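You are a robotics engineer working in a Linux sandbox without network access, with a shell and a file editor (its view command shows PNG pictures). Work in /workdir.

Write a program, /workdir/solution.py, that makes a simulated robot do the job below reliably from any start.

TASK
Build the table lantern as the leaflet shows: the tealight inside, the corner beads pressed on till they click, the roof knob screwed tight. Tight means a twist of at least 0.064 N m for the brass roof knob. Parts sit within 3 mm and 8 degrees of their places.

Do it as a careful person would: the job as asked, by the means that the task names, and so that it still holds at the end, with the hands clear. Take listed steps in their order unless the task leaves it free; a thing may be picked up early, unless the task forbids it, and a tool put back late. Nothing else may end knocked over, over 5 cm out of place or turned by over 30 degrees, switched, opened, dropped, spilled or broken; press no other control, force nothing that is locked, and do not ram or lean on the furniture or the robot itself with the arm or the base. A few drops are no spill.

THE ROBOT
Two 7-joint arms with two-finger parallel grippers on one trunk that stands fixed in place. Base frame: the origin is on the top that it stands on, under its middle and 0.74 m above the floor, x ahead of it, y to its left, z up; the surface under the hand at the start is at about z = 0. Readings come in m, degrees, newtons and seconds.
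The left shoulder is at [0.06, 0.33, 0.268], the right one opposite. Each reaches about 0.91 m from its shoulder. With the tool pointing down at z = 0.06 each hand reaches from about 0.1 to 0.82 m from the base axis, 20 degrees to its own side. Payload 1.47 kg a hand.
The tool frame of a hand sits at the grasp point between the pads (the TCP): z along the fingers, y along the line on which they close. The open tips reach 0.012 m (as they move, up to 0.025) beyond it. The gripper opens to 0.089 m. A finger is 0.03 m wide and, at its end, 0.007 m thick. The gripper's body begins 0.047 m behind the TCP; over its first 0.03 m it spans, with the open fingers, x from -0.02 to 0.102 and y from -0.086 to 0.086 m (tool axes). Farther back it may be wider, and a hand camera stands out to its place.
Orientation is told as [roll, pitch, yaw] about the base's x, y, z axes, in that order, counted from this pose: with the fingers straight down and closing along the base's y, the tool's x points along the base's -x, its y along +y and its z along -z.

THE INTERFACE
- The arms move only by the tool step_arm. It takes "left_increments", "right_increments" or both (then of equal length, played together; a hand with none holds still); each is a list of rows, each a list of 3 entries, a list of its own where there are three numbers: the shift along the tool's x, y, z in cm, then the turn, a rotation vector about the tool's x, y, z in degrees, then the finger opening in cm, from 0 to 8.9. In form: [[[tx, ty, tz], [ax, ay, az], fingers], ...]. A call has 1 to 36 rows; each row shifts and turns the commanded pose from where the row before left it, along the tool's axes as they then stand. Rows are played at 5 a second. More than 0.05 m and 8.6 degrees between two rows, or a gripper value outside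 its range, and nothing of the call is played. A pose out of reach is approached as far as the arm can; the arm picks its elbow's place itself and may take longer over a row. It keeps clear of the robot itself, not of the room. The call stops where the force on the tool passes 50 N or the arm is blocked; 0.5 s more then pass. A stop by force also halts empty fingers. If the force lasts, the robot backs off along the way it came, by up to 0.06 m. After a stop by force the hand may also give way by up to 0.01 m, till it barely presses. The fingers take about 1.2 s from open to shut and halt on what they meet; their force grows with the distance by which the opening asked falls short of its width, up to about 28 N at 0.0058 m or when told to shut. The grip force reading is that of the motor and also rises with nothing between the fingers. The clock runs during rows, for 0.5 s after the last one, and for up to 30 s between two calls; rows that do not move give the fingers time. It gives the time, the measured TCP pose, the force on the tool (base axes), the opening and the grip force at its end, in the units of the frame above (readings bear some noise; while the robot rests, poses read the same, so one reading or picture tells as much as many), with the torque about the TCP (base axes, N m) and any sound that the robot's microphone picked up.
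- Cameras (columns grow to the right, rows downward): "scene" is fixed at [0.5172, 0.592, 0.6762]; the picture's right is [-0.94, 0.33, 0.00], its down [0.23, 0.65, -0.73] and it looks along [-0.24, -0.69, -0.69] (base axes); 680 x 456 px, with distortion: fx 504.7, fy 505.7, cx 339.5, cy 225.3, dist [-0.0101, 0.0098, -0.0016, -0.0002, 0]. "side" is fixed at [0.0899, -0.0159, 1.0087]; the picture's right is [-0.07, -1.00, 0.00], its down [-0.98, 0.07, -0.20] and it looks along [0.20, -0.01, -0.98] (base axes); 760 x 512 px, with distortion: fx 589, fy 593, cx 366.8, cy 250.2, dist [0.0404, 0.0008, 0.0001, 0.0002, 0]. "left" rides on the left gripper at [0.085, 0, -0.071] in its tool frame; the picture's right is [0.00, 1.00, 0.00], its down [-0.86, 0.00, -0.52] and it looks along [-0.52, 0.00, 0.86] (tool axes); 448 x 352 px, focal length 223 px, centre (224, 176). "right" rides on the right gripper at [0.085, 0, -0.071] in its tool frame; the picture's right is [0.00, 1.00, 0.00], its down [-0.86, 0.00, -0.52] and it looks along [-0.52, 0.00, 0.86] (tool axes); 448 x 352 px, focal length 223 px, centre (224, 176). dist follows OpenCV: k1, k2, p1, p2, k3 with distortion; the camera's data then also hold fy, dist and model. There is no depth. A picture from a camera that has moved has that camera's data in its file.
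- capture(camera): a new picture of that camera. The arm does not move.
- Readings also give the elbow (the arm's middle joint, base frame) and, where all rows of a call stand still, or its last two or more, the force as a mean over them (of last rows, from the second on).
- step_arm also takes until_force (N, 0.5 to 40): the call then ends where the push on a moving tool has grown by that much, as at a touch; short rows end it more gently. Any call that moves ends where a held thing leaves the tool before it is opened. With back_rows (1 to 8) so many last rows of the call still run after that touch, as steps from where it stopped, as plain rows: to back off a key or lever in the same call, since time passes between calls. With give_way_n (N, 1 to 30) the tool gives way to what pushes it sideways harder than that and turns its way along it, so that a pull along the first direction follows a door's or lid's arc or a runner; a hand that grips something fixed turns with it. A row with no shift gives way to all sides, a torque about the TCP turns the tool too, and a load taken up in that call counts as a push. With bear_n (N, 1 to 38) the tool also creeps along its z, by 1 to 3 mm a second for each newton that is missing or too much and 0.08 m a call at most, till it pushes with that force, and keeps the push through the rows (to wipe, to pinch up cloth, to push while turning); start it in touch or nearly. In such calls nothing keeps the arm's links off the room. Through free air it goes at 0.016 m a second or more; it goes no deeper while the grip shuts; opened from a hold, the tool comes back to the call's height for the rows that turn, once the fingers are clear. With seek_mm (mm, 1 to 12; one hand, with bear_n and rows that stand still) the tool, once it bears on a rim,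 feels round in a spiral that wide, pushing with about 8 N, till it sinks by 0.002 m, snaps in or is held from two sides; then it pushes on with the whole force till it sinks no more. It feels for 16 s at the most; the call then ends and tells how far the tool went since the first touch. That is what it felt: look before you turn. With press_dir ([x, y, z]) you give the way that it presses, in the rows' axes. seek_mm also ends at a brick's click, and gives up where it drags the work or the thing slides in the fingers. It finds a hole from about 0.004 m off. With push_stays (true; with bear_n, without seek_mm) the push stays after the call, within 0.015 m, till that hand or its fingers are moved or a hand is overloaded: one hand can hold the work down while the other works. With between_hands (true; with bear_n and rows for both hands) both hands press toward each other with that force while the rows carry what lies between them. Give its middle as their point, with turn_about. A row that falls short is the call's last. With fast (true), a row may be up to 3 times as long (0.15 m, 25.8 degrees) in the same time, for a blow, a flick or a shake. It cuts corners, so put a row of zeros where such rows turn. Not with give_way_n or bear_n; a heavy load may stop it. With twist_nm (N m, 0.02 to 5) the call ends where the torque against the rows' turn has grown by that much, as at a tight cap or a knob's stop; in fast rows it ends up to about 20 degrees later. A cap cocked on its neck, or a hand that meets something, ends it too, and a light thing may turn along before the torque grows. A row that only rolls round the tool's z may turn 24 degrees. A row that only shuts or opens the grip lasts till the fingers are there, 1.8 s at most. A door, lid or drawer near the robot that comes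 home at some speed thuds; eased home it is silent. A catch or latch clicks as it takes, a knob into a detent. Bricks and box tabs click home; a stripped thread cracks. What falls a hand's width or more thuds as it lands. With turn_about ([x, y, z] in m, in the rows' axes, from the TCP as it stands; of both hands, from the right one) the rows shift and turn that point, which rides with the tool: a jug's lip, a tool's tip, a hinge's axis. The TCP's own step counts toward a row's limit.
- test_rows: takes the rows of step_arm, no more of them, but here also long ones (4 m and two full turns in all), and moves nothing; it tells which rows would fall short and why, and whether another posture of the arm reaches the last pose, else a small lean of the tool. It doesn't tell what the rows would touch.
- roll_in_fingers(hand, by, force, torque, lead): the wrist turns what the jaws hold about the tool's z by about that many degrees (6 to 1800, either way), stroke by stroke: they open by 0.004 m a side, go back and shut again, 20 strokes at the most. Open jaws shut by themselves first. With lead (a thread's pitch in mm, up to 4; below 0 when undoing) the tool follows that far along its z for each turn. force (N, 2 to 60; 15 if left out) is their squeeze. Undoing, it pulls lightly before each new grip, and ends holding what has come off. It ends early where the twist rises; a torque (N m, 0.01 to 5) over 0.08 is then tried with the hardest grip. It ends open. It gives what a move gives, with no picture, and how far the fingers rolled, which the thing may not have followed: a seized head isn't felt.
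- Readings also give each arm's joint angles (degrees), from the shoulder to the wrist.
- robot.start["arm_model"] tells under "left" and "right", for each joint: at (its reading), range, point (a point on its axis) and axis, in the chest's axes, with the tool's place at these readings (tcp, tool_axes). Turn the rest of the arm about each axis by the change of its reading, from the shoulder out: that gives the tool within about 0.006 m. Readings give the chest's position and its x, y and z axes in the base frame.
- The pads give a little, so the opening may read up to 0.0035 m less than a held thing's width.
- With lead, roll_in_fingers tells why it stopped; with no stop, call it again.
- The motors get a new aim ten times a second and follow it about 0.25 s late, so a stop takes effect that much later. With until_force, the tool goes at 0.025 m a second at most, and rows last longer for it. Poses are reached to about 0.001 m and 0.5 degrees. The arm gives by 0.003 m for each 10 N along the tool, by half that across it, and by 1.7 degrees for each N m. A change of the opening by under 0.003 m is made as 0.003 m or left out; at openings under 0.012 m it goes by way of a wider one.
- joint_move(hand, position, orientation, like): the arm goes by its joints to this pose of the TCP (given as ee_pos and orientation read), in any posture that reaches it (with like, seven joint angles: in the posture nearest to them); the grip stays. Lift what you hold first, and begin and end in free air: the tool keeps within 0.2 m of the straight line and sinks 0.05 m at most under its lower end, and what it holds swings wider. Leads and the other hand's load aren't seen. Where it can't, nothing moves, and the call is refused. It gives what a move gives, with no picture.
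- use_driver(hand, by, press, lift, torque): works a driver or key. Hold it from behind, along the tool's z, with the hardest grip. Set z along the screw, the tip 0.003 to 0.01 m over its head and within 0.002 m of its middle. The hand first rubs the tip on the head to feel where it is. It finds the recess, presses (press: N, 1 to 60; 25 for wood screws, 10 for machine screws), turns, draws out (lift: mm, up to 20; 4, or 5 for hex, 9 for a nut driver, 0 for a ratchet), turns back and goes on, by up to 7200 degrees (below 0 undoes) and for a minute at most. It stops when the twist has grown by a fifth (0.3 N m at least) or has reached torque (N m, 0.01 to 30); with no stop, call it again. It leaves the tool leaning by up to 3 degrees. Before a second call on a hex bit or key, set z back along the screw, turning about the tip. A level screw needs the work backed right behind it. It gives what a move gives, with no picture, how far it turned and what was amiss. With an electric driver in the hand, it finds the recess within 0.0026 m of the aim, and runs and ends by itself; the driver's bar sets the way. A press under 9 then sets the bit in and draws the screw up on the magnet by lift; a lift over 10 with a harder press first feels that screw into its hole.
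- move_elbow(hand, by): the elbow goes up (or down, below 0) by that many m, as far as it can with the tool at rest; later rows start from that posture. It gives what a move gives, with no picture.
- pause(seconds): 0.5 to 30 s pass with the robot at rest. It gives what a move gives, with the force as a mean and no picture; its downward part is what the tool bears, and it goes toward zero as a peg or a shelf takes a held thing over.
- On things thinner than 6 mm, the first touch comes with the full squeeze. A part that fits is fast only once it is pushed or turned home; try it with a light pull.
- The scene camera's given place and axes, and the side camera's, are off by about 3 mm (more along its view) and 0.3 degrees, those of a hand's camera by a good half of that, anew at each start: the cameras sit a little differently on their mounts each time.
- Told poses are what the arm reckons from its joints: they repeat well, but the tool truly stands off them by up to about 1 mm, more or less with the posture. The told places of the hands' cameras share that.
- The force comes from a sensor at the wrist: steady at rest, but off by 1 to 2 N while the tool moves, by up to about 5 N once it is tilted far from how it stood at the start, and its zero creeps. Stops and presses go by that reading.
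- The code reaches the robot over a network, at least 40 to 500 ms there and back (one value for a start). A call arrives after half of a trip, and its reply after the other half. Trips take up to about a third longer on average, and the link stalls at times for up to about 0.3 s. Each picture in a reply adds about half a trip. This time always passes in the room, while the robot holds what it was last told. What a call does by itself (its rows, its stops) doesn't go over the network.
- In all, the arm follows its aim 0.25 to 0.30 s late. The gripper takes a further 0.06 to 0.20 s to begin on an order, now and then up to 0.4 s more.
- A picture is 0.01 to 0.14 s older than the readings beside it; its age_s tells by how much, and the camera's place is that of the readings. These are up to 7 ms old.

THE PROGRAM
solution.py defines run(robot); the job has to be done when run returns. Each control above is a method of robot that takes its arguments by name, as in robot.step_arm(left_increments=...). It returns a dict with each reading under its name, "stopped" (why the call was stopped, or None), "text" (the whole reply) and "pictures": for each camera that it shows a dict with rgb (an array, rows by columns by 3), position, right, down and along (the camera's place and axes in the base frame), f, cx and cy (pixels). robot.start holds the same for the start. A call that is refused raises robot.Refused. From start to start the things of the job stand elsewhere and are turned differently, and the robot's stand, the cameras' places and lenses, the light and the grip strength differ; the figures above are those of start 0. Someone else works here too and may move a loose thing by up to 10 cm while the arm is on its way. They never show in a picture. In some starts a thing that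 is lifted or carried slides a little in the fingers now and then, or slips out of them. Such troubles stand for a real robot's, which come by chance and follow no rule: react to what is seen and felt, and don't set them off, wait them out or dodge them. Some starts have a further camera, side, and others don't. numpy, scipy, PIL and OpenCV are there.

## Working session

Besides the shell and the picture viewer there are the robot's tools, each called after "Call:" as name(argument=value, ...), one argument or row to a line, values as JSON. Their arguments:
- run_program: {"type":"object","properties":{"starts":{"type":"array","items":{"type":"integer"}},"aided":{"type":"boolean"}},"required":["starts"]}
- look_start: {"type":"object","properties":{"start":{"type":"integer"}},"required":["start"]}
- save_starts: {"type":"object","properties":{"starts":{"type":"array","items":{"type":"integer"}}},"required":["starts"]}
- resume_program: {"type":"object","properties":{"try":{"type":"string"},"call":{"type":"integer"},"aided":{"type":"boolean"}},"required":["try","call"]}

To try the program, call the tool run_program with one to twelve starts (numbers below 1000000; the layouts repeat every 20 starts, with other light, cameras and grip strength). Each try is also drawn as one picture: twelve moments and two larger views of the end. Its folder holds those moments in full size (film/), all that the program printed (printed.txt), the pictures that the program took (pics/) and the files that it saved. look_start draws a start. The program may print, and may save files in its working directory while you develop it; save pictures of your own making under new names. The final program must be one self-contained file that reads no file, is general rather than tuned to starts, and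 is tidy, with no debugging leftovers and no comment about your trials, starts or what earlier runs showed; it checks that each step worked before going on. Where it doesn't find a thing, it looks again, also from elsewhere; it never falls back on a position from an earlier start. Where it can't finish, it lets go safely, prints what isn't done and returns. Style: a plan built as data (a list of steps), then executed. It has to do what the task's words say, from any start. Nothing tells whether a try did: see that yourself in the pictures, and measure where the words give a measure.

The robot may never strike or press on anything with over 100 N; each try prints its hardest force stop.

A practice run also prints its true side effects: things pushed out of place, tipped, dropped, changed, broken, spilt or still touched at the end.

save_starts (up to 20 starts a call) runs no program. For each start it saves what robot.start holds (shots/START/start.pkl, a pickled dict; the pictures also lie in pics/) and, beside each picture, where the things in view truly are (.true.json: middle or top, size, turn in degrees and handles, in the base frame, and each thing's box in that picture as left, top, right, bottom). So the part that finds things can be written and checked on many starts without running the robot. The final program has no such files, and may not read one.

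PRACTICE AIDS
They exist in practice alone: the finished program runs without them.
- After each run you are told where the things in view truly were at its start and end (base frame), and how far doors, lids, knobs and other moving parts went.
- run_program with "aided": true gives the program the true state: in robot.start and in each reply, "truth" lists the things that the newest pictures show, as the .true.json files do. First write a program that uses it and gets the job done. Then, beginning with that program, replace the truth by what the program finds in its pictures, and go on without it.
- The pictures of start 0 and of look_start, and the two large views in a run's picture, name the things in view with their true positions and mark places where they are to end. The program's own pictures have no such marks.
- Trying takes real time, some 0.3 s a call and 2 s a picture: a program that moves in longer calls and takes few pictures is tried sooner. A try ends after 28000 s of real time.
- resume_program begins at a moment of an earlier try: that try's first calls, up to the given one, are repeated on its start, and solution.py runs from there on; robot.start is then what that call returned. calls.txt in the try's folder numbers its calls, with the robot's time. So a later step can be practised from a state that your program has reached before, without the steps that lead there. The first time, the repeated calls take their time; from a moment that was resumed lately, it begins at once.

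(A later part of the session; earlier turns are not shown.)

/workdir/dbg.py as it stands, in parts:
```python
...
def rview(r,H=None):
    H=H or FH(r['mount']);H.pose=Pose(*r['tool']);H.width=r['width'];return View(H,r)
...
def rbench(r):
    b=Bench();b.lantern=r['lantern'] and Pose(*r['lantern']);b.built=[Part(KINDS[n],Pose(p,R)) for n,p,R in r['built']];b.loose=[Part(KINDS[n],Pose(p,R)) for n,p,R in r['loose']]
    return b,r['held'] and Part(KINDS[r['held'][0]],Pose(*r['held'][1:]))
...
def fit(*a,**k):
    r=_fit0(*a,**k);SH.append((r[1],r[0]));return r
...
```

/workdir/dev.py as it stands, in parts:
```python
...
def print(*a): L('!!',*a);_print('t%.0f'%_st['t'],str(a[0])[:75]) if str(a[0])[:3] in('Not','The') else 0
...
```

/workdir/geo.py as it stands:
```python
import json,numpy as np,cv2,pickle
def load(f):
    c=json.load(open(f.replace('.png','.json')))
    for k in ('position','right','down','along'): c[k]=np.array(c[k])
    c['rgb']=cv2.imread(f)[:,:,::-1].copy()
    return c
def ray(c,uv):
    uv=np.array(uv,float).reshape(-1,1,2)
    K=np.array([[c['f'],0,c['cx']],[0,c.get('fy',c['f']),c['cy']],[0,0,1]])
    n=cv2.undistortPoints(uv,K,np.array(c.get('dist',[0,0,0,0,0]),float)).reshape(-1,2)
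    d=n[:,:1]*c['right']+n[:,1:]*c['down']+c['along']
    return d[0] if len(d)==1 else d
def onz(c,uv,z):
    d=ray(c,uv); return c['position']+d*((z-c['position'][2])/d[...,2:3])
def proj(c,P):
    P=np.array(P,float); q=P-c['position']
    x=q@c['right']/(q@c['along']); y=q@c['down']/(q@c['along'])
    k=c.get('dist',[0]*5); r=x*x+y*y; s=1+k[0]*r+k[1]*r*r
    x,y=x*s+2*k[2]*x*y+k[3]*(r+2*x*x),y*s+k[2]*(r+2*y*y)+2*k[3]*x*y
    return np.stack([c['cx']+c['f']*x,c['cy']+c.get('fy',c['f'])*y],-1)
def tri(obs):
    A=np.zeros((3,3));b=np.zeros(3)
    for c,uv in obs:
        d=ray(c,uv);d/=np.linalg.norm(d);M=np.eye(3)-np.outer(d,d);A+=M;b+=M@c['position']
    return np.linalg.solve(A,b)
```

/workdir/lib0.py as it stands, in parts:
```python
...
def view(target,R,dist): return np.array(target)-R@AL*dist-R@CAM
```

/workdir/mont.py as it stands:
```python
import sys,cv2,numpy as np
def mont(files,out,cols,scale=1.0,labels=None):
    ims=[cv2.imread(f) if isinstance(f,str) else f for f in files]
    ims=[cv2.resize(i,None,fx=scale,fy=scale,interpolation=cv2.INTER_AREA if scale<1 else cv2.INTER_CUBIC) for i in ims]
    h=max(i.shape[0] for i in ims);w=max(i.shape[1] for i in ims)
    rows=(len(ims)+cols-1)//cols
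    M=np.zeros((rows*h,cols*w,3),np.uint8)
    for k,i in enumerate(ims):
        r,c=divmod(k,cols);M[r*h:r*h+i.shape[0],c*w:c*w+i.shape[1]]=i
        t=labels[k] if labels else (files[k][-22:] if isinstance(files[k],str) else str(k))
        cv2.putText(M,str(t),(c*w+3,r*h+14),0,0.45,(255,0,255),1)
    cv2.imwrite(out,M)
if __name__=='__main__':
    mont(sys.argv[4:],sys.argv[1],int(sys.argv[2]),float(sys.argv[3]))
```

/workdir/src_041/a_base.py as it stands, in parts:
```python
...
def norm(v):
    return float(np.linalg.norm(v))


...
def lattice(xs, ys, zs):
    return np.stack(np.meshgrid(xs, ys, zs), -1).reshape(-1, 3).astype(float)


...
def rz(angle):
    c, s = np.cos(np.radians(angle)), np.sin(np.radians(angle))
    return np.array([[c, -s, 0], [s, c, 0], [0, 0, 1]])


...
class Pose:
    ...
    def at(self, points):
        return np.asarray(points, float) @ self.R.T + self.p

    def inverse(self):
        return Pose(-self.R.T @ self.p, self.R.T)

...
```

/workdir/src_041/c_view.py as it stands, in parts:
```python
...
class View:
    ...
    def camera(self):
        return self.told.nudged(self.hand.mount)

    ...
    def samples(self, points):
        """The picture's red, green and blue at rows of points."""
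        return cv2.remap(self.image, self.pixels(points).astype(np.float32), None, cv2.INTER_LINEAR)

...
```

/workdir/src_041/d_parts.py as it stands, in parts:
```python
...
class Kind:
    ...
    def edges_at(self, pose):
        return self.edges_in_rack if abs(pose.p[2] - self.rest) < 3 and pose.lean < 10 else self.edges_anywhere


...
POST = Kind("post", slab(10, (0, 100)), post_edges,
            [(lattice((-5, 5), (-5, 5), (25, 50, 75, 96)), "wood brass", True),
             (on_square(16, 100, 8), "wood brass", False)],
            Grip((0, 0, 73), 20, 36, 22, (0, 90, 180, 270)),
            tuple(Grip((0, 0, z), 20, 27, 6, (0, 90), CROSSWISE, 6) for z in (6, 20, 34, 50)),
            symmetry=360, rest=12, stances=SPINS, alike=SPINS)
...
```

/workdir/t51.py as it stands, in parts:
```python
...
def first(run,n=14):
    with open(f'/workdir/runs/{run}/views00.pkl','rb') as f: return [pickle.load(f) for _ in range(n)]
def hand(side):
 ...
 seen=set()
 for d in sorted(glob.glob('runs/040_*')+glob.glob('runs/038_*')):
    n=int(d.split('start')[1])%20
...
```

```bash
cd /workdir && cat src/c_view.py src/d_parts.py
```

```text
# ---------------------------------------------------------------- measuring by edges

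# An edge sample is a point, its direction with the thing's inside to the left, and a tint:
# the mix of red, green and blue in which the inside is the brighter. A mix that sums to 0 is a hue, in light or shade.
ANY, REDDER, YELLOWER, WHITER = (0, 0, 0), (1, 0, 0), (0, 0, -1), (.5, 0, .5)
BRASSY, COPPERY, LESS_GREEN = (1, 0, -1), (1, -1, 0), (2, -3, 1)


def line(a, b, tint, step=3.0):
    a, b = vec(*a), vec(*b)
    count = max(2, int(norm(b - a) / step))
    points = a + (np.arange(count)[:, None] + .5) / count * (b - a)
    return np.stack(np.broadcast_arrays(points, (b - a) / norm(b - a), vec(*tint)), 1)


def ring(middle, radius, tint, count=24, axes=np.eye(3)):
    angles = np.arange(count) * 2 * np.pi / count
    out = np.stack([np.cos(angles), np.sin(angles), 0 * angles], 1)
    return np.stack(np.broadcast_arrays(vec(*middle) + radius * out @ axes.T,
                                        np.cross(UP, out) @ axes.T, vec(*tint)), 1)


def square(half, z, tint, trim=1.0, step=3.0):
    return around(line((half, trim - half, z), (half, half - trim, z), tint, step))


def hole(edges):
    return edges * vec(1, -1, 1)[:, None]


def flanks(eye, x, y, radius, zs, tint, step=4.0):
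    """The two sides of an upright cylinder as the eye sees it."""
    across = rz(heading(eye - (x, y, 0)))[:, 1] * radius
    low, high = vec(x, y, zs[0]), vec(x, y, zs[1])
    return np.concatenate([line(low + across, high + across, tint, step),
                           line(high - across, low - across, tint, step)])


def drum(eye, radius, height, tint):
    """The outline of an upright cylinder as the eye sees it."""
    top, foot = ring((0, 0, height), radius, tint, 40), ring((0, 0, 0), radius, tint, 40)
    return np.where(foot[:, :1] @ eye[:, None] > radius ** 2, foot, top)


def outline(eye, block, tint, step=3.0):
    """The edges of a box that stand out against what lies behind it."""
    middle, half, edges = block[0, 0], block[0, 4], []
    for k in range(3):
        along, first, second = np.roll(np.eye(3), -k, 0)
        for a, b in ((first, second), (second, -first), (-first, -second), (-second, first)):
            corner = middle + (a + b) * half
            facing = [(eye - corner) @ side > 0 for side in (a, b)]
            if facing[0] != facing[1]:
                reach = along * (half - 1) * (1 if facing[0] else -1)
                edges.append(line(corner - reach, corner + reach, tint, step))
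    return np.concatenate(edges)


def ball(eye, middle, radius, tint):
    """The outline of a ball as the eye sees it."""
    toward = (eye - middle) / norm(eye - middle)
    across = rz(heading(toward))[:, 1]
    return ring(middle, radius * (1 + .5 * (radius / norm(eye - middle)) ** 2), tint, 28,
                np.stack([across, np.cross(toward, across), toward], 1))


# Hue, saturation and brightness, once the table's felt has set the white balance.
COLOURS = {"felt": ((72, 160), (.1, .34), (50, 225)),
           "wood": ((28, 70), (.07, .78), (135, 999)),
           "white": ((-60, 300), (0, .22), (160, 999)),
           "copper": ((14, 33), (.5, 1), (70, 999)),
           "brass": ((30, 58), (.45, 1), (50, 999)),
           "red": ((-20, 14), (.55, 1), (50, 999)),
           "yellow": ((37, 62), (.44, 1), (90, 999)),
           "green": ((72, 150), (.24, 1), (45, 999)),
           "blue": ((200, 250), (.25, 1), (45, 999)),
           "any": ((-60, 300), (0, 1), (0, 9999))}
FELT, FELT_CHROMA = vec(128, 150, 123), 42
TABLE = lattice(np.arange(-40, 720, 4), np.arange(-680, 440, 4), 0)


def bits_of(colours):
    return sum(1 << list(COLOURS).index(name) for name in set(colours.split()))


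class View:
    """A picture of a hand's camera."""

    def __init__(self, hand, picture):
        self.hand = hand
        self.image = picture["rgb"].astype(np.float32)
        u, _, v = np.linalg.svd(np.array([picture["right"], picture["down"], picture["along"]]).T)
        self.told = Pose(1000 * np.array(picture["position"]), u @ v)
        self.focal, self.middle = picture["f"], vec(picture["cx"] - .5, picture["cy"] - .5)
        self.tool = hand.pose
        self.fingers = placed(fingers(hand.width), hand.pose)

    def colours(self):
        """For each pixel one bit per colour; no bit on the border and on the gripper."""
        image = cv2.GaussianBlur(self.image, (3, 3), .6) + 1
        shown = np.zeros(image.shape[:2], np.uint8)
        shown[1:-18, 1:-1] = 1
        for block in self.fingers:
            cv2.fillConvexPoly(shown, cv2.convexHull(np.int32(self.pixels(corners(block)) + .5)), 0)
        spots = self.spots(TABLE)
        table = np.vstack([image[spots][shown[spots] > 0], FELT])
        greenness = table[:, 1] / table[:, 0]
        felt = np.median(table[greenness >= np.percentile(greenness, 60)], 0)
        hsv = cv2.cvtColor(np.float32(image * FELT / felt), cv2.COLOR_RGB2HSV)
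        hsv[..., 0] = (hsv[..., 0] + 60) % 360 - 60
        bits = sum(((hsv >= np.transpose(limits)[0]) & (hsv <= np.transpose(limits)[1])).all(2) << bit
                   for bit, limits in enumerate(COLOURS.values()))
        felt = bits & bits_of("felt")
        bits = np.where(felt & (hsv[..., 1] * hsv[..., 2] < FELT_CHROMA), bits_of("felt any"), bits - felt)
        glare = bits_of("wood white any") + bits_of("yellow") * ((image[..., 1] > 245) & (image[..., 1] > image[..., 2] + 50))
        return np.where(np.median(image, 2) > 235, glare | bits & bits_of("yellow"), bits) * shown

    @property
    def camera(self):
        return self.told.nudged(self.hand.mount)

    def pixels(self, points, camera=None):
        seen = (camera or self.camera).inverse().at(points)
        return self.middle + self.focal * seen[..., :2] / np.maximum(seen[..., 2:], 1)

    def spots(self, points):
        """The rows and columns of the pixels nearest to the points."""
        pixels = np.clip(self.pixels(points) + .5, 0, vec(*self.image.shape[1::-1]) - 1).astype(int)
        return pixels[..., 1], pixels[..., 0]

    def samples(self, points):
        """The picture's red, green and blue at rows of points."""
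        return cv2.remap(self.image, self.pixels(points).astype(np.float32), None, cv2.INTER_LINEAR)

    def shows(self, points, colours):
        """Which points the picture shows in one of the colours, and which it shows at all."""
        bits = self.colours[self.spots(points)]
        return bits & bits_of(colours) > 0, bits > 0

    def sees(self, points, blinds=None):
        """Which points are in the picture and not behind the fingers or the blinds."""
        pixels = self.pixels(points)
        inside = ((pixels > 3) & (pixels < vec(*self.image.shape[1::-1]) - (4, 18))).all(1)
        solid = self.fingers if blinds is None else np.concatenate([self.fingers, blinds])
        return inside & ~hidden(points, self.camera.p, solid)

    def covered(self, solid):
        """Which pixels show the solid."""
        rows, columns = self.image.shape[:2]
        rays = (lattice(np.arange(1.5, columns, 4), np.arange(1.5, rows, 4), self.focal) - (*self.middle, 0)) * 4
        return hidden(self.camera.at(rays), self.camera.p, solid).reshape(rows // 4, -1).repeat(4, 0).repeat(4, 1)

    def match(self, edges, reach):
        """For each sample the nearest strong edge: its pixel, its normal and its strength."""
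        pixels = self.pixels(edges[:, 0])
        along = self.pixels(edges[:, 0] + .1 * edges[:, 1]) - pixels
        along /= np.linalg.norm(along, axis=1)[:, None] + 1e-12
        out = along[:, ::-1] * (-1, 1)
        steps = np.arange(-reach - 1, reach + 1.01, .25)
        grid = (pixels[:, None, None] + steps[:, None, None] * out[:, None, None]
                + vec(-.8, 0, .8)[:, None] * along[:, None, None]).reshape(len(edges), -1, 2)
        profile = cv2.remap(self.image, grid.astype(np.float32), None, cv2.INTER_CUBIC,
                            borderMode=cv2.BORDER_REPLICATE).reshape(len(edges), -1, 3, 3).mean(2)
        hue, tint, steps = profile / (profile.sum(2, keepdims=True) + 30), edges[:, 2], steps[3:-3]
        fall = profile[:, :-6] - profile[:, 6:]
        right_hue = np.einsum("psc,pc->ps", hue[:, :-6] - hue[:, 6:], tint) + ~tint.any(1)[:, None]
        right_hue = np.clip(15 * cv2.dilate(right_hue, np.ones((1, 7))) - .2, 0, 1)
        strength = np.where(tint.sum(1)[:, None], np.einsum("psc,pc->ps", fall, tint),
                            .7 * np.linalg.norm(fall, axis=2) * right_hue)
        before, here, after = strength[:, :-2], strength[:, 1:-1], strength[:, 2:]
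        peaks = np.where((here >= before) & (here > after), here, 0)
        best = np.arange(len(edges)), np.argmax(peaks * np.exp(-.5 * (steps[1:-1] / reach) ** 2), 1)
        bend = np.minimum(before[best] - 2 * here[best] + after[best], -1e-6)
        offset = steps[1:-1][best[1]] + np.clip((before[best] - after[best]) / bend / 8, -.25, .25)
        return pixels + offset[:, None] * out, out, peaks[best]

    def agreement(self, edges):
        """How clearly the picture has edges right at the samples, from 0 to 1."""
        edges = edges[self.sees(edges[:, 0])]
        return np.sqrt(np.minimum(self.match(edges, 2)[2] / 40, 1)).mean() if len(edges) else 0


def fit(edges_for, pose, views, spread, reaches=(4, 3, 2, 1.5), blinds=None, mount_spread=0):
    """Lays a thing's edges on the pictures.

    Gives its pose and the share of its visible edges that are where they belong. With a
    mount_spread it also learns how the camera sits on the hand.
    """
    spread = np.r_[spread, mount_spread * vec(1, 1, 1, .1, .1, .1), .3]
    free = np.flatnonzero(spread)
    hand, x, share = views[0].hand, np.zeros(13), 0.0
    mounts = {view.hand: view.hand.mount for view in views}
    for reach in reaches:
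        now, matches, visible = pose.nudged(x[:6]), [], 0
        for view in views:
            edges = edges_for(now.inverse().at(view.camera.p))
            edges = edges[view.sees(now.at(edges[:, 0]), blinds)]
            visible += len(edges)
            if len(edges):
                pixels, out, strength = view.match(placed(edges, now), reach)
                found = strength > 8
                matches.append((view, edges[found], pixels[found], out[found]))
        if sum(len(match[1]) for match in matches) < 8:
            share = 0.0
            break

        def misses(x):
            at = pose.nudged(x[:6])
            return np.concatenate([
                ((view.pixels(at.at(edges[:, 0]), view.told.nudged(mounts[view.hand] + x[6:12])) - pixels) * out).sum(1)
                + x[12] for view, edges, pixels, out in matches])

        for _ in range(3):
            miss = misses(x)
            slope = np.stack([(misses(x + 1e-3 * np.eye(13)[k]) - miss) / 1e-3 for k in free], 1)
            weight = 2 / (1 + (4 * miss / reach) ** 2) ** 1.5
            prior = 1 / spread[free] ** 2
            x[free] -= np.linalg.solve(slope.T @ (slope * weight[:, None]) + np.diag(prior),
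                                       slope.T @ (weight * miss) + prior * x[free])
        hand.mount = mounts[hand] + x[6:12]
        share = (abs(misses(x)) < .7).sum() / visible
    hand.mount = hand.mount if share > .6 else mounts[hand]
    return pose.nudged(x[:6]), share


# ---------------------------------------------------------------- the parts

# A part's frame lies in the middle of its underside, with z up.
ROD, ROD_TOP, BASE_TOP, POST_TOP, BEAD_HEIGHT = 50.0, 132.0, 18.0, 114.0, 15.0
CORNERS = [(ROD, ROD), (-ROD, ROD), (-ROD, -ROD), (ROD, -ROD)]
SPINS = tuple(lattice(0, 0, (0, 22.5, 45, 67.5)))
TILTS, CROSSWISE = (0, -10, -20, -30, 15, 30, 40), (90, -90, 75, -75, 105, -105, 60, -60, 120, -120)


@dataclass(frozen=True)
class Grip:
    """A way to hold a sort of part."""
    tips: tuple            # where the finger tips go
    width: float           # what they meet there
    opening: float
    play: float            # how far the part can slide before it falls
    turns: tuple = (0,)    # the turns of the tool that will do
    tilts: tuple = TILTS
    inset: float = 0       # how much deeper than usual a tilted tool reaches
    under: float = 0       # how much deeper the tips go where there is room under the part


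@dataclass(eq=False)
class Kind:
    """A sort of part. A sign is points, colours and whether the points show them; the first sign lies on the part."""
    name: str
    solid: np.ndarray
    edges: Callable = None
    signs: list = None
    grip: Grip = None      # the grip in which it is fitted
    spares: tuple = ()     # the grips in which it can be picked up when it has fallen over
    symmetry: float = 0    # the least turn that leaves it the same; 0 for a round part
    rest: float = 0        # how high it stands when it is laid out
    turns: range = range(1)    # the turns at which it is looked for
    stances: tuple = ((0, 0, 0),)   # turns that only a close look tells apart
    alike: tuple = ((0, 0, 0),)     # turns about its middle that keep its rough shape
    motif: tuple = None    # a point of its motif that is plain when the part is upside down
    lean: float = .3       # how far it may lean where it stands
    swing: float = 2       # how much of a swing between the pads a picture can tell
    sunk: float = -1       # how deep it stands in its rack
    vivid: bool = False    # its tint stands out against anything, not just against the felt
    radius: float = 0      # of a ball, which stands on a flat that has the hole in it

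    def body(self):
        """Points all through it, out to its corners."""
        return np.vstack([points_in(block, lattice(*[np.linspace(-1, 1, 4)] * 3)) for block in grown(self.solid, -1.5)])

    def filling(self):
        """Points spread evenly through it."""
        steps = 2 * (np.arange(90)[:, None] * (.755, .414, .570) % 1) - 1
        return np.array([points_in(block, step) for block, step in zip(itertools.cycle(grown(self.solid, -1)), steps)])

    @property
    def middle(self):
        return (self.body.min(0) + self.body.max(0)) / 2

    def turned(self, pose, turn):
        """A pose turned about the part's middle."""
        return pose @ Pose(self.middle, rot(turn)) @ Pose(-self.middle)

    def levelled(self, pose):
        """A pose in which the part nearly lies on a face, made to lie on it."""
        face = np.round(pose.R[2])
        return self.turned(pose, np.degrees(np.cross(face, pose.R[2]))) if norm(face - pose.R[2]) < .03 else pose

    def edges_in_rack(self, eye):
        edges = self.edges(eye)
        return edges[edges[:, 0, 2] > self.sunk]

    def edges_anywhere(self, eye):
        return self.edges(eye) * vec(1, 1, self.vivid)[:, None]

    def edges_at(self, pose):
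        return self.edges_in_rack if abs(pose.p[2] - self.rest) < 3 and pose.lean < 10 else self.edges_anywhere


def slab(half, zs):
    return box((-half, half), (-half, half), zs)


def on_ring(radius, z, count=16):
    return ring((0, 0, z), radius, ANY, count)[:, 0]


def on_disc(radius, z):
    return np.vstack([on_ring(radius, z, 8), on_ring(radius / 2, z, 4)])


def on_square(half, z, step=20):
    return square(half, z, ANY, 0, step)[:, 0]


def base_edges(eye):
    recess = placed(hole(square(10.8, BASE_TOP, REDDER, 2.5)), upright(ROD, ROD))
    rods = [flanks(eye, x, y, 2, (30, ROD_TOP - 6), YELLOWER) for x, y in CORNERS]
    return np.concatenate([square(69, BASE_TOP, REDDER, 7), around(recess),
                           hole(ring((0, 0, BASE_TOP), 23.4, REDDER, 36))] + rods)


def post_edges(eye):
    top = np.concatenate([line((10, a, 100), (10, b, 100), ANY, 1.2) for a, b in ((-9, -3), (3, 9))])
    sides = outline(eye, POST.solid, ANY, 6)
    if eye[2] < 130:
        return sides
    return np.concatenate([around(top), hole(ring((0, 0, 100), 2.4, REDDER, 16)), sides[sides[:, 0, 2] < 99.9]])


def frame_edges(eye):
    return np.concatenate([square(64, 9, REDDER, 6), hole(square(40, 9, REDDER, 4)),
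                           around(hole(ring((ROD, ROD, 9), 2.5, REDDER, 12)))])


def roof_edges(eye):
    """An eave shows as an edge only where the slope above it faces the eye."""
    eaves = around(np.concatenate([line((46.8, -34, 9.3), (46.8, 34, 9.3), COPPERY),
                                   line((45.8, 35.8, 9.3), (35.8, 45.8, 9.3), COPPERY, 2)]))
    slope = .65 * np.cross(eaves[:, 1], UP) + .76 * UP
    return np.concatenate([eaves[((eye - eaves[:, 0]) * slope).sum(1) > 3], ring((0, 0, 51.5), 11.85, ANY)])


def panel(colour, tint, motif):
    def border(x, z):
        return np.vstack([lattice((-x, x), 0, np.linspace(20, 85, 6)), lattice(np.linspace(-30, 30, 6), 0, z)])

    def edges(eye):
        """Seen edge on, only its corners tell where it is, so they count eight times."""
        side = np.copysign(43.5, eye[0])
        every = np.concatenate([outline(eye, pane, tint, 10), line((side, -.5, 95), (side, .5, 95), ANY)])
        return np.repeat(every, np.where(every[:, 1, 1], 8 if abs(eye[1]) < .4 * norm(eye) else 0, 1), 0)

    pane = box((-43.5, 43.5), (-1.5, 1.5), (0, 95))
    spares = (*(Grip((0, 0, z), 87, OPEN, 3, (90,), CROSSWISE, 1) for z in (6, 32)), Grip((0, 0, 12), 3, 30, 20, (0,), CROSSWISE, -20))
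    return Kind(colour + " panel", pane, edges, [(border(38, 85), colour, True), (border(52, 105), colour, False)],
                Grip((0, 0, 71), 3, 30, 20), spares, symmetry=180, rest=4, turns=range(0, 180, 6),
                stances=((0, 0, 0), (4, 0, 0), (-4, 0, 0)), alike=((0, 0, 0), (0, 90, 0)), motif=motif,
                lean=2, sunk=12, vivid=True)


BASE = Kind("base", np.concatenate([slab(69, (0, BASE_TOP)), around(box((48, 52), (48, 52), (0, ROD_TOP)))]),
            base_edges,
            [(lattice((-62, -20, 20, 62), (-62, -20, 20, 62), BASE_TOP), "wood white", True),
             (on_square(77, 14), "felt", True)],
            Grip((ROD, ROD, 72), 4, 30, 0, (0, 45, 90, 135, 180, 225, 270, 315)), symmetry=90, turns=range(0, 90, 5))
DISH = Kind("dish", column(22.5, (0, 14)), lambda eye: drum(eye, 22.5, 14, BRASSY),
            [(on_disc(17, 10), "brass wood white", True), (on_ring(20, 12), "brass", True),
             (on_ring(29, 7), "felt", True)], Grip((0, 0, 6.5), 45, 62, 7), swing=.3)
TEALIGHT = Kind("tealight", column(19, (0, 17)), lambda eye: drum(eye, 19, 17, WHITER),
                [(on_disc(15, 17), "white", True), (on_ring(26, 10), "felt", True)], Grip((0, 0, 11.5), 38, 56, 5), swing=.3)
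POST = Kind("post", slab(10, (0, 100)), post_edges,
            [(lattice((-5, 5), (-5, 5), (25, 50, 75, 96)), "wood brass", True),
             (on_square(16, 100, 8), "wood brass", False)],
            Grip((0, 0, 73), 20, 36, 22, (0, 90, 180, 270)),
            tuple(Grip((0, 0, z), 20, 27, 6, (0, 90), CROSSWISE, 6) for z in (6, 20, 34, 50)),
            symmetry=360, rest=12, stances=SPINS, alike=SPINS)
RED, YELLOW = panel("red", (1, -1, 0), (18, 0, 63)), panel("yellow", (0, 1, -1), (0, 0, 72))
GREEN, BLUE = panel("green", (-1.5, 3, -1.5), (0, 0, 73)), panel("blue", (-.5, -.5, 1), (15, 0, 34))
FRAME = Kind("frame", around(box((40, 64), (-40, 64), (0, 9))), frame_edges,
             [(np.vstack([on_square(46, 9, 30), on_square(58, 9)]), "wood white", True),
              (lattice((-25, 0, 25), (-25, 0, 25), 9), "wood white", False), (on_square(72, 9), "wood white", False)],
             Grip((52, 0, 1.5), 24, 44, 13, (90, 270), under=7.5), symmetry=90, rest=14, turns=range(0, 90, 5))
BEAD = Kind("bead", column(8, (0, 15)), lambda eye: ball(eye, vec(0, 0, 7), 8.5, LESS_GREEN),
            [(on_disc(5, 7), "white wood", True), (on_ring(13, 7), "felt", True)], Grip((0, 0, 1.5), 16, 32, 6, inset=4),
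            swing=0, radius=8.5)
ROOF = Kind("roof", np.concatenate([around(box((-47, 47), (-35, 35), (0, 10)), 2), slab(34, (10, 20)),
                                    slab(23, (20, 30)), column(12, (30, 50)), slab(2, (50, 58))]), roof_edges,
            [(np.vstack([on_square(39, 12), on_square(25, 25, 25)]), "copper", True), (on_square(55, 7), "felt", True)],
            Grip((0, 0, 37), 24, 44, 12, (0, 30, 60)), symmetry=90, turns=range(0, 90, 6))
KNOB = Kind("knob", column(9.5, (0, 17.5)), lambda eye: ball(eye, vec(0, 0, 8), 9.6, BRASSY),
            [(on_disc(6, 8), "brass", True), (on_ring(15, 8), "felt", True)], Grip((0, 0, 2), 19.5, 36, 6, tilts=(0,), inset=4),
            swing=0, radius=9.6)

# The posts come in a row on a dark board.
PEGS = lattice((-81, -27, 27, 81), 0, POST.rest)
BOARD = box((-104, 104), (-28.5, 28.5), (0, POST.rest))
RACK = Kind("post rack", BOARD,
            lambda eye: np.concatenate([outline(eye, BOARD, ANY, 6)]
                                       + [placed(square(10, 100, REDDER), Pose(peg)) for peg in PEGS]),
            [(np.vstack([PEGS + z * UP for z in (20, 45, 70, 95)]), "wood brass", True),
             (lattice(np.linspace(-98, 98, 9), (-21, 21), POST.rest), "felt wood white", False),
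             (np.vstack([lattice(np.linspace(-98, 98, 9), (-35, 35), 6), lattice((-111, 111), (-18, 0, 18), 6)]), "felt", True)],
            symmetry=180, turns=range(0, 180, 4))

# The panels come in the slots of a second board, and the frame on the two rails of a third.
SLOTS = Kind("panel rack", np.concatenate([box((-114, 114), ys, (0, 16)) for ys in ((-59, -47), (-33, 33), (47, 59))]))
STAND = Kind("frame stand",
             np.concatenate([box((-53, 53), (-65, 65), (0, 4)), around(box((-53, 53), (23, 33), (4, 14)), 2, 180)]),
             lambda eye: np.concatenate([line((-38, y, 14), (38, y, 14), ANY) for y in (-34, -22, 22, 34)]))

# The leaflet leans away from its lower edge.
LEAN = Pose(R=rot((0, -60, 0)))
LEAFLET = Kind("leaflet", placed(box((0, 297), (-210, 210), (-6, 0)), LEAN),
               lambda eye: placed(outline(LEAN.inverse().at(eye), box((0, 297), (-210, 210), (-1, 0)), WHITER, 10), LEAN),
               [(LEAN.at(np.vstack([lattice(8, np.linspace(-200, 200, 21), 0), lattice((40, 80), (-200, 200), 0)])),
                 "white wood", True), (lattice(-6, np.linspace(-200, 200, 21), 0), "white wood", False),
                (LEAN.at(lattice((10, 30, 50), (-220, 220), 0)), "felt", True)], symmetry=360, turns=range(-12, 13, 2))


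@dataclass(eq=False)
class Part:
    kind: Kind
    pose: Pose
    hole: np.ndarray = None    # the way that a ball's hole faces, unless it is underneath

    @property
    def solid(self):
        return placed(self.kind.solid, self.pose)

    def edges(self, eye):
        return placed(self.kind.edges(self.pose.inverse().at(eye)), self.pose)


@dataclass(eq=False)
class Load(Part):
    """A part between the fingers; its pose is in the tool's frame."""
    grip: Grip = None
    taken: Pose = None    # its pose when the fingers shut on it
    ready: bool = True    # it is held so that it can be fitted


def solid_of(parts):
    return np.concatenate([np.zeros((0, 5, 3))] + [part.solid for part in parts])


def edges_of(parts, among):
    """The edges of some parts of an assembly, without those that later parts cover."""
    def edges(eye):
        each = [part.edges(eye) for part in parts]
        covers = [grown(solid_of(among[among.index(part) + 1:]), 1.5) for part in parts]
        return np.concatenate([own[~inside(own[:, 0], cover)] for own, cover in zip(each, covers)])
    return edges
```

```bash
cd /workdir && cat dbg.py | head -60; cat t38.py | head -20; cat src/e_find.py
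```

```text
import glob,types,pickle,time
for f in sorted(glob.glob('/workdir/src/[a-g]_*.py')): exec(open(f).read())
from geo import load
from mont import mont
np.set_printoptions(precision=2,suppress=True,linewidth=170)
class FH:
    def __init__(s,mount=None): s.mount=np.zeros(6) if mount is None else np.array(mount,float);s.balance=np.ones(3)
def mkview(c,hand,width=88.9):
    if isinstance(c,str): c=load(c)
    hand.pose=Pose(1000*np.array(c['position']),np.array([c['right'],c['down'],c['along']]).T)@CAMERA_IN_TOOL.inverse();hand.width=width
    return View(hand,c)
def overlay(v,fn,pose,k=4,blinds=None,crop=12,gain=1):
    im=cv2.resize(np.clip(v.image[:,:,::-1]*gain,0,255).astype(np.uint8),None,fx=k,fy=k,interpolation=cv2.INTER_CUBIC)
    E=placed(fn(pose.inverse().at(v.camera.p)),pose);P0=v.pixels(E[:,0]);E=E[v.sees(E[:,0],blinds)]
    if not len(E): return im[:50,:50]
    q,n,ok=v.match(E,1.5);ok=ok>8;P=v.pixels(E[:,0])
    for a,b,o in zip(P,q,ok): cv2.circle(im,tuple(np.round((a+.5)*k-.5).astype(int).tolist()),1,(255,0,0) if o and norm(a-b)<.7 else (0,0,255),-1)
    if crop is None: return im
    a=np.maximum((P.min(0)-crop)*k,0).astype(int);b=((P.max(0)+crop)*k).astype(int)
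    return im[a[1]:b[1],a[0]:b[0]]
def six(p): return np.r_[p.p,turn_of(rz(-p.yaw)@p.R)[:2],wrap(p.yaw)]
def recs(run):
    out=[]
    for name in sorted(glob.glob(f'/workdir/runs/{run}/views*.pkl')):
        with open(name,'rb') as f:
            while True:
                try: out.append(pickle.load(f))
                except EOFError: break
    return out
def rview(r,H=None):
    H=H or FH(r['mount']);H.pose=Pose(*r['tool']);H.width=r['width'];return View(H,r)
def sheet(R,cols=4,scale=1,idx=None):
    idx=range(len(R)) if idx is None else idx
    mont([R[i]['rgb'][:,:,::-1].copy() for i in idx],'v/a.png',cols,scale,[f"{i} {R[i]['tag']}" for i in idx])
CAMERA_IN_TOOL = Pose((85, 0, -71), np.array([[0, -.8556, -.5176], [1, 0, 0], [0, -.5176, .8556]]))
KINDS={k.name:k for k in (BASE,DISH,TEALIGHT,POST,RED,YELLOW,GREEN,BLUE,FRAME,BEAD,ROOF,KNOB,RACK,LEAFLET,STAND,SLOTS)}
def rbench(r):
    b=Bench();b.lantern=r['lantern'] and Pose(*r['lantern']);b.built=[Part(KINDS[n],Pose(p,R)) for n,p,R in r['built']];b.loose=[Part(KINDS[n],Pose(p,R)) for n,p,R in r['loose']]
    return b,r['held'] and Part(KINDS[r['held'][0]],Pose(*r['held'][1:]))
def crop(r,x0,y0,x1,y1,k=3): return cv2.resize(r['rgb'][y0:y1,x0:x1,::-1].copy(),None,fx=k,fy=k,interpolation=cv2.INTER_CUBIC)
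def rjob(r,mount=None):
    j=Job.__new__(Job);v=rview(r,FH(mount) if mount is not None else None);j.hands=[v.hand];j.bench,j.held=rbench(r);return j,v
_fit0=fit;SH=[]
def fit(*a,**k):
    r=_fit0(*a,**k);SH.append((r[1],r[0]));return r
def best(): return max(SH,key=lambda a:a[0])
def moves(run):
    out=[]
    with open(glob.glob(f'/workdir/runs/{run}/moves.pkl')[0],'rb') as f:
        while True:
            try: out.append(pickle.load(f))
            except EOFError: return out
def tsix(p): return np.r_[p.p,turn_of(rz(-p.yaw)@p.R@TOOL_DOWN)[:2],wrap(p.yaw)]
def showmoves(run,t0,t1):
    for m in moves(run):
        if t0<=m['t']<=t1: print('%.0f'%m['t'],m['side'][0],'goal',tsix(Pose(*m['goal'])).round(1) if m['goal'] else None,'got',tsix(Pose(*m['pose'])).round(1),m['k'],(m['stopped'] or '')[:30],'F',m['F'],'w %.1f'%m['w'],'q',np.round(m['q']).astype(int),m['elb'].round())
def sm(run,t0,t1):
    for m in moves(run):
        if t0<=m['t']<=t1: print('%.0f'%m['t'],m['side'][0],'goal',tsix(Pose(*m['goal'])).round(0).astype(int) if m['goal'] else None,'got',tsix(Pose(*m['pose'])).round(0).astype(int),*[f'{k[:5]}={v}' for k,v in m['k'].items() if v is not None],'STOP' if m['stopped'] else '','F',m['F'],'w %.0f'%m['w'],'q7 %.0f'%m['q'][6])
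from dbg import *
import sys
cache={}
def R_(run):
    if run not in cache: cache.clear();cache[run]=recs(run)
    return cache[run]
def views(R,idx):
    H={};return [rview(R[i],H.setdefault(R[i]['side'],FH(R[i]['mount']))) for i in idx]
def err(p,T):
    if not p: return 'None'
    if not T: return '? %s'%p.pose.at(p.kind.middle).round()
    x=min(T,key=lambda x:norm(1000*vec(*x['centre'])-p.pose.at(p.kind.middle)));t=x.get('tilt',0)
    return 'd%3.0f lean %3.0f/%3.0f'%(norm(1000*vec(*x['centre'])-p.pose.at(p.kind.middle)),p.pose.lean,t)
def cases(runs,pat):
  for run in runs.split(','):
    for c in pickle.load(open(f'loc_{run}.pkl','rb')):
        step=next(s for s in PLAN if s.name==c['step']);k=step.kind
        if not any(p in k.name for p in pat.split(',')): continue
        R=R_(c['run']);b,_=rbench(R[c['far'][0]])
        T=[x for i in c['far']+(c['close'] or []) for x in R[i]['truth'] if k.name.split()[0] in x['name'].split()]


# ---------------------------------------------------------------- finding by colour

CELL, RIM = 3.0, 80
GRID = lattice(np.arange(-60 - RIM * CELL, 720 + RIM * CELL, CELL),
               np.arange(-700 - RIM * CELL, 460 + RIM * CELL, CELL), 0)
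GRID = GRID.reshape(-1, len(set(GRID[:, 0])), 3)
PLACES = GRID[RIM:-RIM, RIM:-RIM]


def shares(layers, points):
    """For each place on the table, the share of the points that fall on set cells of their layers."""
    rows, columns = PLACES.shape[:2]
    total = np.zeros((rows, columns), np.uint8)
    for (x, y), layer in zip(np.rint(points[:, :2] / CELL).astype(int) + RIM, layers):
        total += layer[y:y + rows, x:x + columns]
    return total.astype(np.float32) / len(points)


def likeness(kind, views):
    """For each place the turn at which the pictures show the kind's signs best, and how well.

    Felt that any picture shows through the part speaks against it.
    """
    @functools.cache
    def seen(view, z):
        return view.colours[view.spots(GRID + (z + kind.rest) * UP)]

    @functools.cache
    def layer(view, z, colours, wanted):
        return np.uint8((seen(view, z) > 0) & ((seen(view, z) & bits_of(colours) > 0) == wanted))

    def share(view, yaw, points, colours, wanted=True):
        return shares([layer(view, round(z), colours, wanted) for z in points[:, 2]], points @ rz(yaw).T)

    body, results = kind.signs[0][0], []
    for yaw in kind.turns:
        scores = [np.prod([share(view, yaw, *sign) / np.maximum(share(view, yaw, sign[0], "any"), .8)
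                           for sign in kind.signs], 0) for view in views]
        sightings = sum(share(view, yaw, body, "any") for view in views)
        see_through = np.max([share(view, yaw, body, "felt") for view in views], 0)
        results.append((np.max(scores, 0) + sum(scores) / np.maximum(sightings, 1)) / 2 * (1 - see_through))
    return np.take(kind.turns, np.argmax(results, 0)), np.max(results, 0)


def candidates(kind, views, most):
    """The poses at which the pictures show the kind's colours best, each with its likeness."""
    yaws, scores = (a.ravel() for a in likeness(kind, views))
    places = PLACES.reshape(-1, 3) + kind.rest * UP
    for _ in range(most):
        best = scores.argmax()
        if scores[best] < .2:
            return
        distance = np.linalg.norm(places - places[best], axis=1)
        weight = np.maximum(scores - .85 * scores[best], 0) * (distance < 10)
        yield upright(*(weight @ places / weight.sum()), yaws[best]), scores[best]
        scores[distance < 22] = 0


def evidence(kind, view, known):
    """For each pixel how much it speaks for a part: a patch of its colours, not too wide, that no known thing explains."""
    own = np.uint8(view.colours & bits_of(kind.signs[0][1]) > 0)
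    if kind.motif:
        cv2.drawContours(own, cv2.findContours(own, cv2.RETR_EXTERNAL, cv2.CHAIN_APPROX_NONE)[0], -1, 1, cv2.FILLED)
    width = max(kind.grip.width, 2 * np.median(kind.solid[0, 4])) * view.focal / view.camera.p[2]
    wide = cv2.morphologyEx(own, cv2.MORPH_OPEN, np.ones((int(2.5 * width) | 1,) * 2))
    boards = (heights(known)[1] < 19) & (known[:, 4].max(1) > 30)
    felt, explained = view.colours & bits_of("felt") > own, view.covered(known[~boards]) | (wide > 0)
    speaks = np.select([felt, view.colours == 0, explained], [-1, 0, (1 if kind.vivid else .3) * own - .15], 1.5 * own - .5)
    return cv2.GaussianBlur(speaks, (0, 0), .8)


def colouring(kind, pose, views, blinds):
    """How far the pictures show a part's colours where it would be, from 0 to 1."""
    points, colours = pose.at(kind.filling), kind.signs[0][1]
    own, pale = (np.concatenate([view.shows(points[view.sees(points, blinds)], names)[0] for view in views] + [[0]]).mean()
                 for names in (colours, colours + " wood white"))
    return min(pale, .5 + 2 * own)


def tumbles(kind, views, known, most):
    """The poses, in any stance, in which a part covers the most evidence. A swarm of guesses climbs to them."""
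    maps, chance = [evidence(kind, view, known) for view in views], np.random.default_rng(0)
    body = kind.filling - kind.middle
    faces = np.prod(np.ptp(kind.body, axis=0) + 3) / (np.ptp(kind.body, axis=0) + 3)

    def score(places, turns):
        points, total = places[:, None] + body @ turns.swapaxes(1, 2), 0
        for view, layer in zip(views, maps):
            sight = (places - view.camera.p)[:, None] @ turns
            area = abs(sight[:, 0]) @ faces / np.maximum(np.linalg.norm(sight, axis=(1, 2)), 100) ** 3
            total += layer[view.spots(points)].mean(1) * area * view.camera.p[2] ** 2 / faces.max()
        return total / len(views) - .02 * np.maximum(-points[..., 2].min(1), 0)

    room = np.vstack([TABLE + z * UP for z in (5, 18, 35, 60, 95, 128)])
    weight = np.maximum(sum(layer[view.spots(room)] for view, layer in zip(views, maps)), 1e-2) ** 3
    resting = chance.choice([rz(yaw) for yaw in range(90)], 4000) @ chance.choice(Rotation.create_group("O").as_matrix(), 4000)
    turns = np.concatenate([resting, Rotation.random(4000, random_state=0).as_matrix()])
    places = chance.choice(room, 8000, p=weight / weight.sum()) - (turns @ chance.choice(body, 8000)[..., None])[..., 0]
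    scores = score(places, turns)
    for size in np.geomspace(1, .06, 120):
        keep = np.argsort(-scores)[:600]
        places, turns, scores = places[keep], turns[keep], scores[keep]
        steps = size * chance.normal(size=(600, 6)) * chance.random((600, 1))
        trial = places + 14 * steps[:, :3], Rotation.from_rotvec(.6 * steps[:, 3:]).as_matrix() @ turns
        gain = score(*trial) - scores
        for now, then in zip((places, turns, scores), (*trial, scores + gain)):
            now[gain > 0] = then[gain > 0]
    for _ in range(most):
        best = scores.argmax()
        if scores[best] > .05:
            yield Pose(places[best], turns[best] if kind.symmetry else None) @ Pose(-kind.middle)
        scores[np.linalg.norm(places - places[best], axis=1) < 8 + np.ptp(kind.body) / 5] = 0


def groove_turn(view, post):
    """The quarter turn that makes a post's -x and -y the sides that show a notch in its top."""
    side = np.vstack([lattice((-8.6, -7), (-.9, .9), 100), lattice(-7.5, (-5.5, 5.5), 100)])
    colours = view.samples(post.at([side @ rz(turn).T for turn in (0, 90, 180, 270)]))
    plain = colours[:, 4:].mean(1, keepdims=True)
    notch = np.sort(np.linalg.norm(colours[:, :4] - plain, axis=2))[:, 2:].mean(1) / np.linalg.norm(plain, axis=(1, 2))
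    return 90 * np.argmax(notch + np.roll(notch, -1))


def rail_turn(views, frame):
    """The quarter turn that lays a frame's x along the rails that show through it."""
    fits = [(view, *fit(FRAME.edges, frame, [view], (4, 4, 0, 0, 0, 5))) for view in views]
    return max((0, 90), key=lambda turn: sum(
        view.agreement(placed(STAND.edges(view.camera.p), pose.at_height(0) @ upright(0, 0, 0, turn)))
        for view, pose, share in fits if share > .6))


HOLE_AXES = np.array([rz(bearing) @ rot((0, tilt, 0)) for tilt in range(0, 121, 8) for bearing in range(0, 360, 8)])


def hole_way(views, part):
    """The way in which a ball's dark hole faces, or None if no picture shows it."""
    flat = part.kind.radius - 1.5
    middle, dark, seen = part.pose.at(part.kind.middle), 0, 0
    for view in views:
        light = view.samples(middle + np.vstack([on_ring(.8, flat, 4), on_ring(4, flat, 8)]) @ HOLE_AXES.swapaxes(1, 2))
        light = light.sum(2) + 30
        weight = np.clip(3 * HOLE_AXES[:, :, 2] @ (view.camera.p - middle) / norm(view.camera.p - middle) - .9, 0, 1)
        dark, seen = dark + weight * (1 - light[:, :4].mean(1) / np.sort(light[:, 4:])[:, 1]), seen + weight
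    score = dark / np.maximum(seen, 1)
    return HOLE_AXES[np.argmax(score), :, 2] if np.max(score) > .2 else None


def as_it_lies(kind, pose, views):
    """The part that fills a shape, with what the pictures tell about which way up it is."""
    if kind.radius:
        part = Part(kind, Pose(pose.at(kind.middle) - kind.middle))
        return replace(part, hole=hole_way(views, part))
    if kind.motif and pose.lean > 15:
        spots = [[kind.motif, vec(*kind.motif) * (-1, 1, 1)]]
        pose = max((pose, kind.turned(pose, (0, 180, 0))),
                   key=lambda pose: sum(view.samples(pose.at(spots)).min(2).sum() for view in views))
    return Part(kind, pose if pose.lean > 2 else upright(*pose.p, pose.yaw))
```

```bash
cd /workdir && cat > t53.py <<'E'
from dbg import *
import sys
def notches(view,post):
    side = np.vstack([lattice((-8.6, -7), (-.9, .9), 100), lattice(-7.5, (-5.5, 5.5), 100)])
    colours = view.samples(post.at([side @ rz(turn).T for turn in (0, 90, 180, 270)]))
    plain = colours[:, 4:].mean(1, keepdims=True)
    return np.sort(np.linalg.norm(colours[:, :4] - plain, axis=2))[:, 2:].mean(1) / np.linalg.norm(plain, axis=(1, 2))
out=[]
for d in sorted(glob.glob('runs/041_*')+glob.glob('runs/040_*')+glob.glob('runs/038_*')):
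    with open(d+'/views00.pkl','rb') as f: R=[pickle.load(f) for _ in range(48)]
    for i,r in enumerate(R[:-1]):
        if r['tag'].startswith('post') and not r['held'] and R[i+1]['held']:
            g=r;b,_=rbench(g);v=rview(g)
            p=min((p for p in b.loose if p.kind is POST),key=lambda p:norm((p.pose.p-v.tool.p)[:2]))
            if p.pose.lean>0: continue
            row=[]
            for j in (i-1,i):
                v=rview(R[j]);pose,s=fit(POST.edges_at(p.pose),p.pose,[v],(3,3,.2,.3,.3,4),(5,3,2,1.5))
                n=notches(v,pose);sc=n+np.roll(n,-1)
                im=v.samples(pose.at(lattice(np.linspace(-13,13,78),np.linspace(-13,13,78),100).reshape(78,78,3)))
                row.append((n,sc[0]-sc[1:].max(),im,pose.inverse().at(v.camera.p)))
            out.append((d[5:],i,row))
pickle.dump(out,open('grooves.pkl','wb'))
H=np.array([o[2][0][1] for o in out]);G=np.array([o[2][1][1] for o in out])
print(len(out),np.sort(H)[:12],np.median(H));print(np.sort(G)[:12],np.median(G))
w=sorted(out,key=lambda o:o[2][0][1])[:8]+sorted(out,key=lambda o:o[2][1][1])[:8]
mont([np.uint8(np.clip(o[2][k][2][:,:,::-1],0,255)).copy() for k in (0,1) for o in w],'v/a.png',16,1,[o[0][-2:] for k in (0,1) for o in w])
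E
OMP_NUM_THREADS=1 python t53.py
```

```text
Traceback (most recent call last):
  File "/workdir/t53.py", line 10, in <module>
    with open(d+'/views00.pkl','rb') as f: R=[pickle.load(f) for _ in range(48)]
                                              ~~~~~~~~~~~^^^
EOFError: Ran out of input
```

View /workdir/v/a.png

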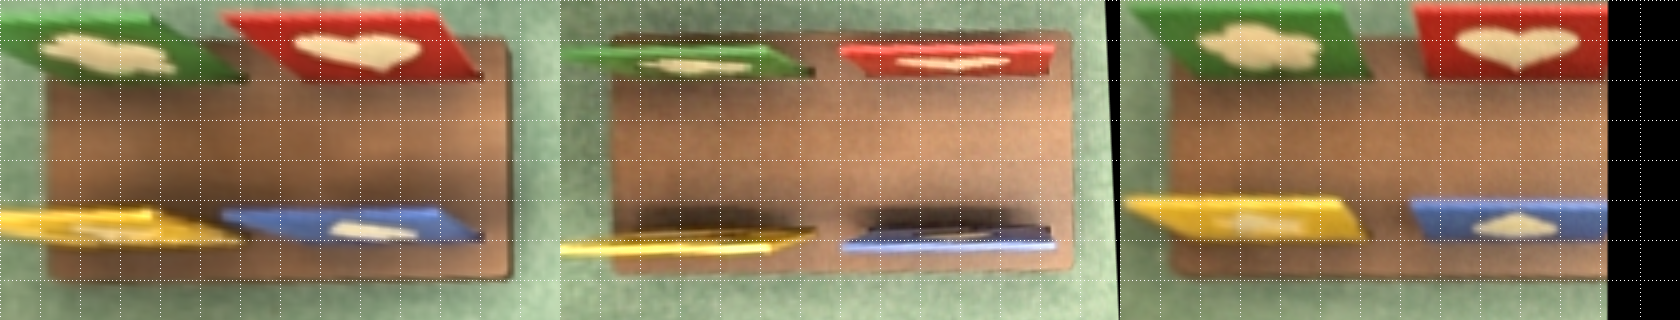

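```bash
cd /workdir && sed -i "s/    with open(d+'\/views00.pkl','rb') as f: R=.*/    R=recs(d[5:])[:60]/" t53.py && OMP_NUM_THREADS=1 python t53.py
```

```text
138 [0.09 0.1  0.13 0.14 0.15 0.15 0.15 0.16 0.16 0.17 0.17 0.18] 0.35523415
[-0.01  0.04  0.08  0.08  0.16  0.18  0.18  0.19  0.2   0.22  0.22  0.25] 0.5651195
```

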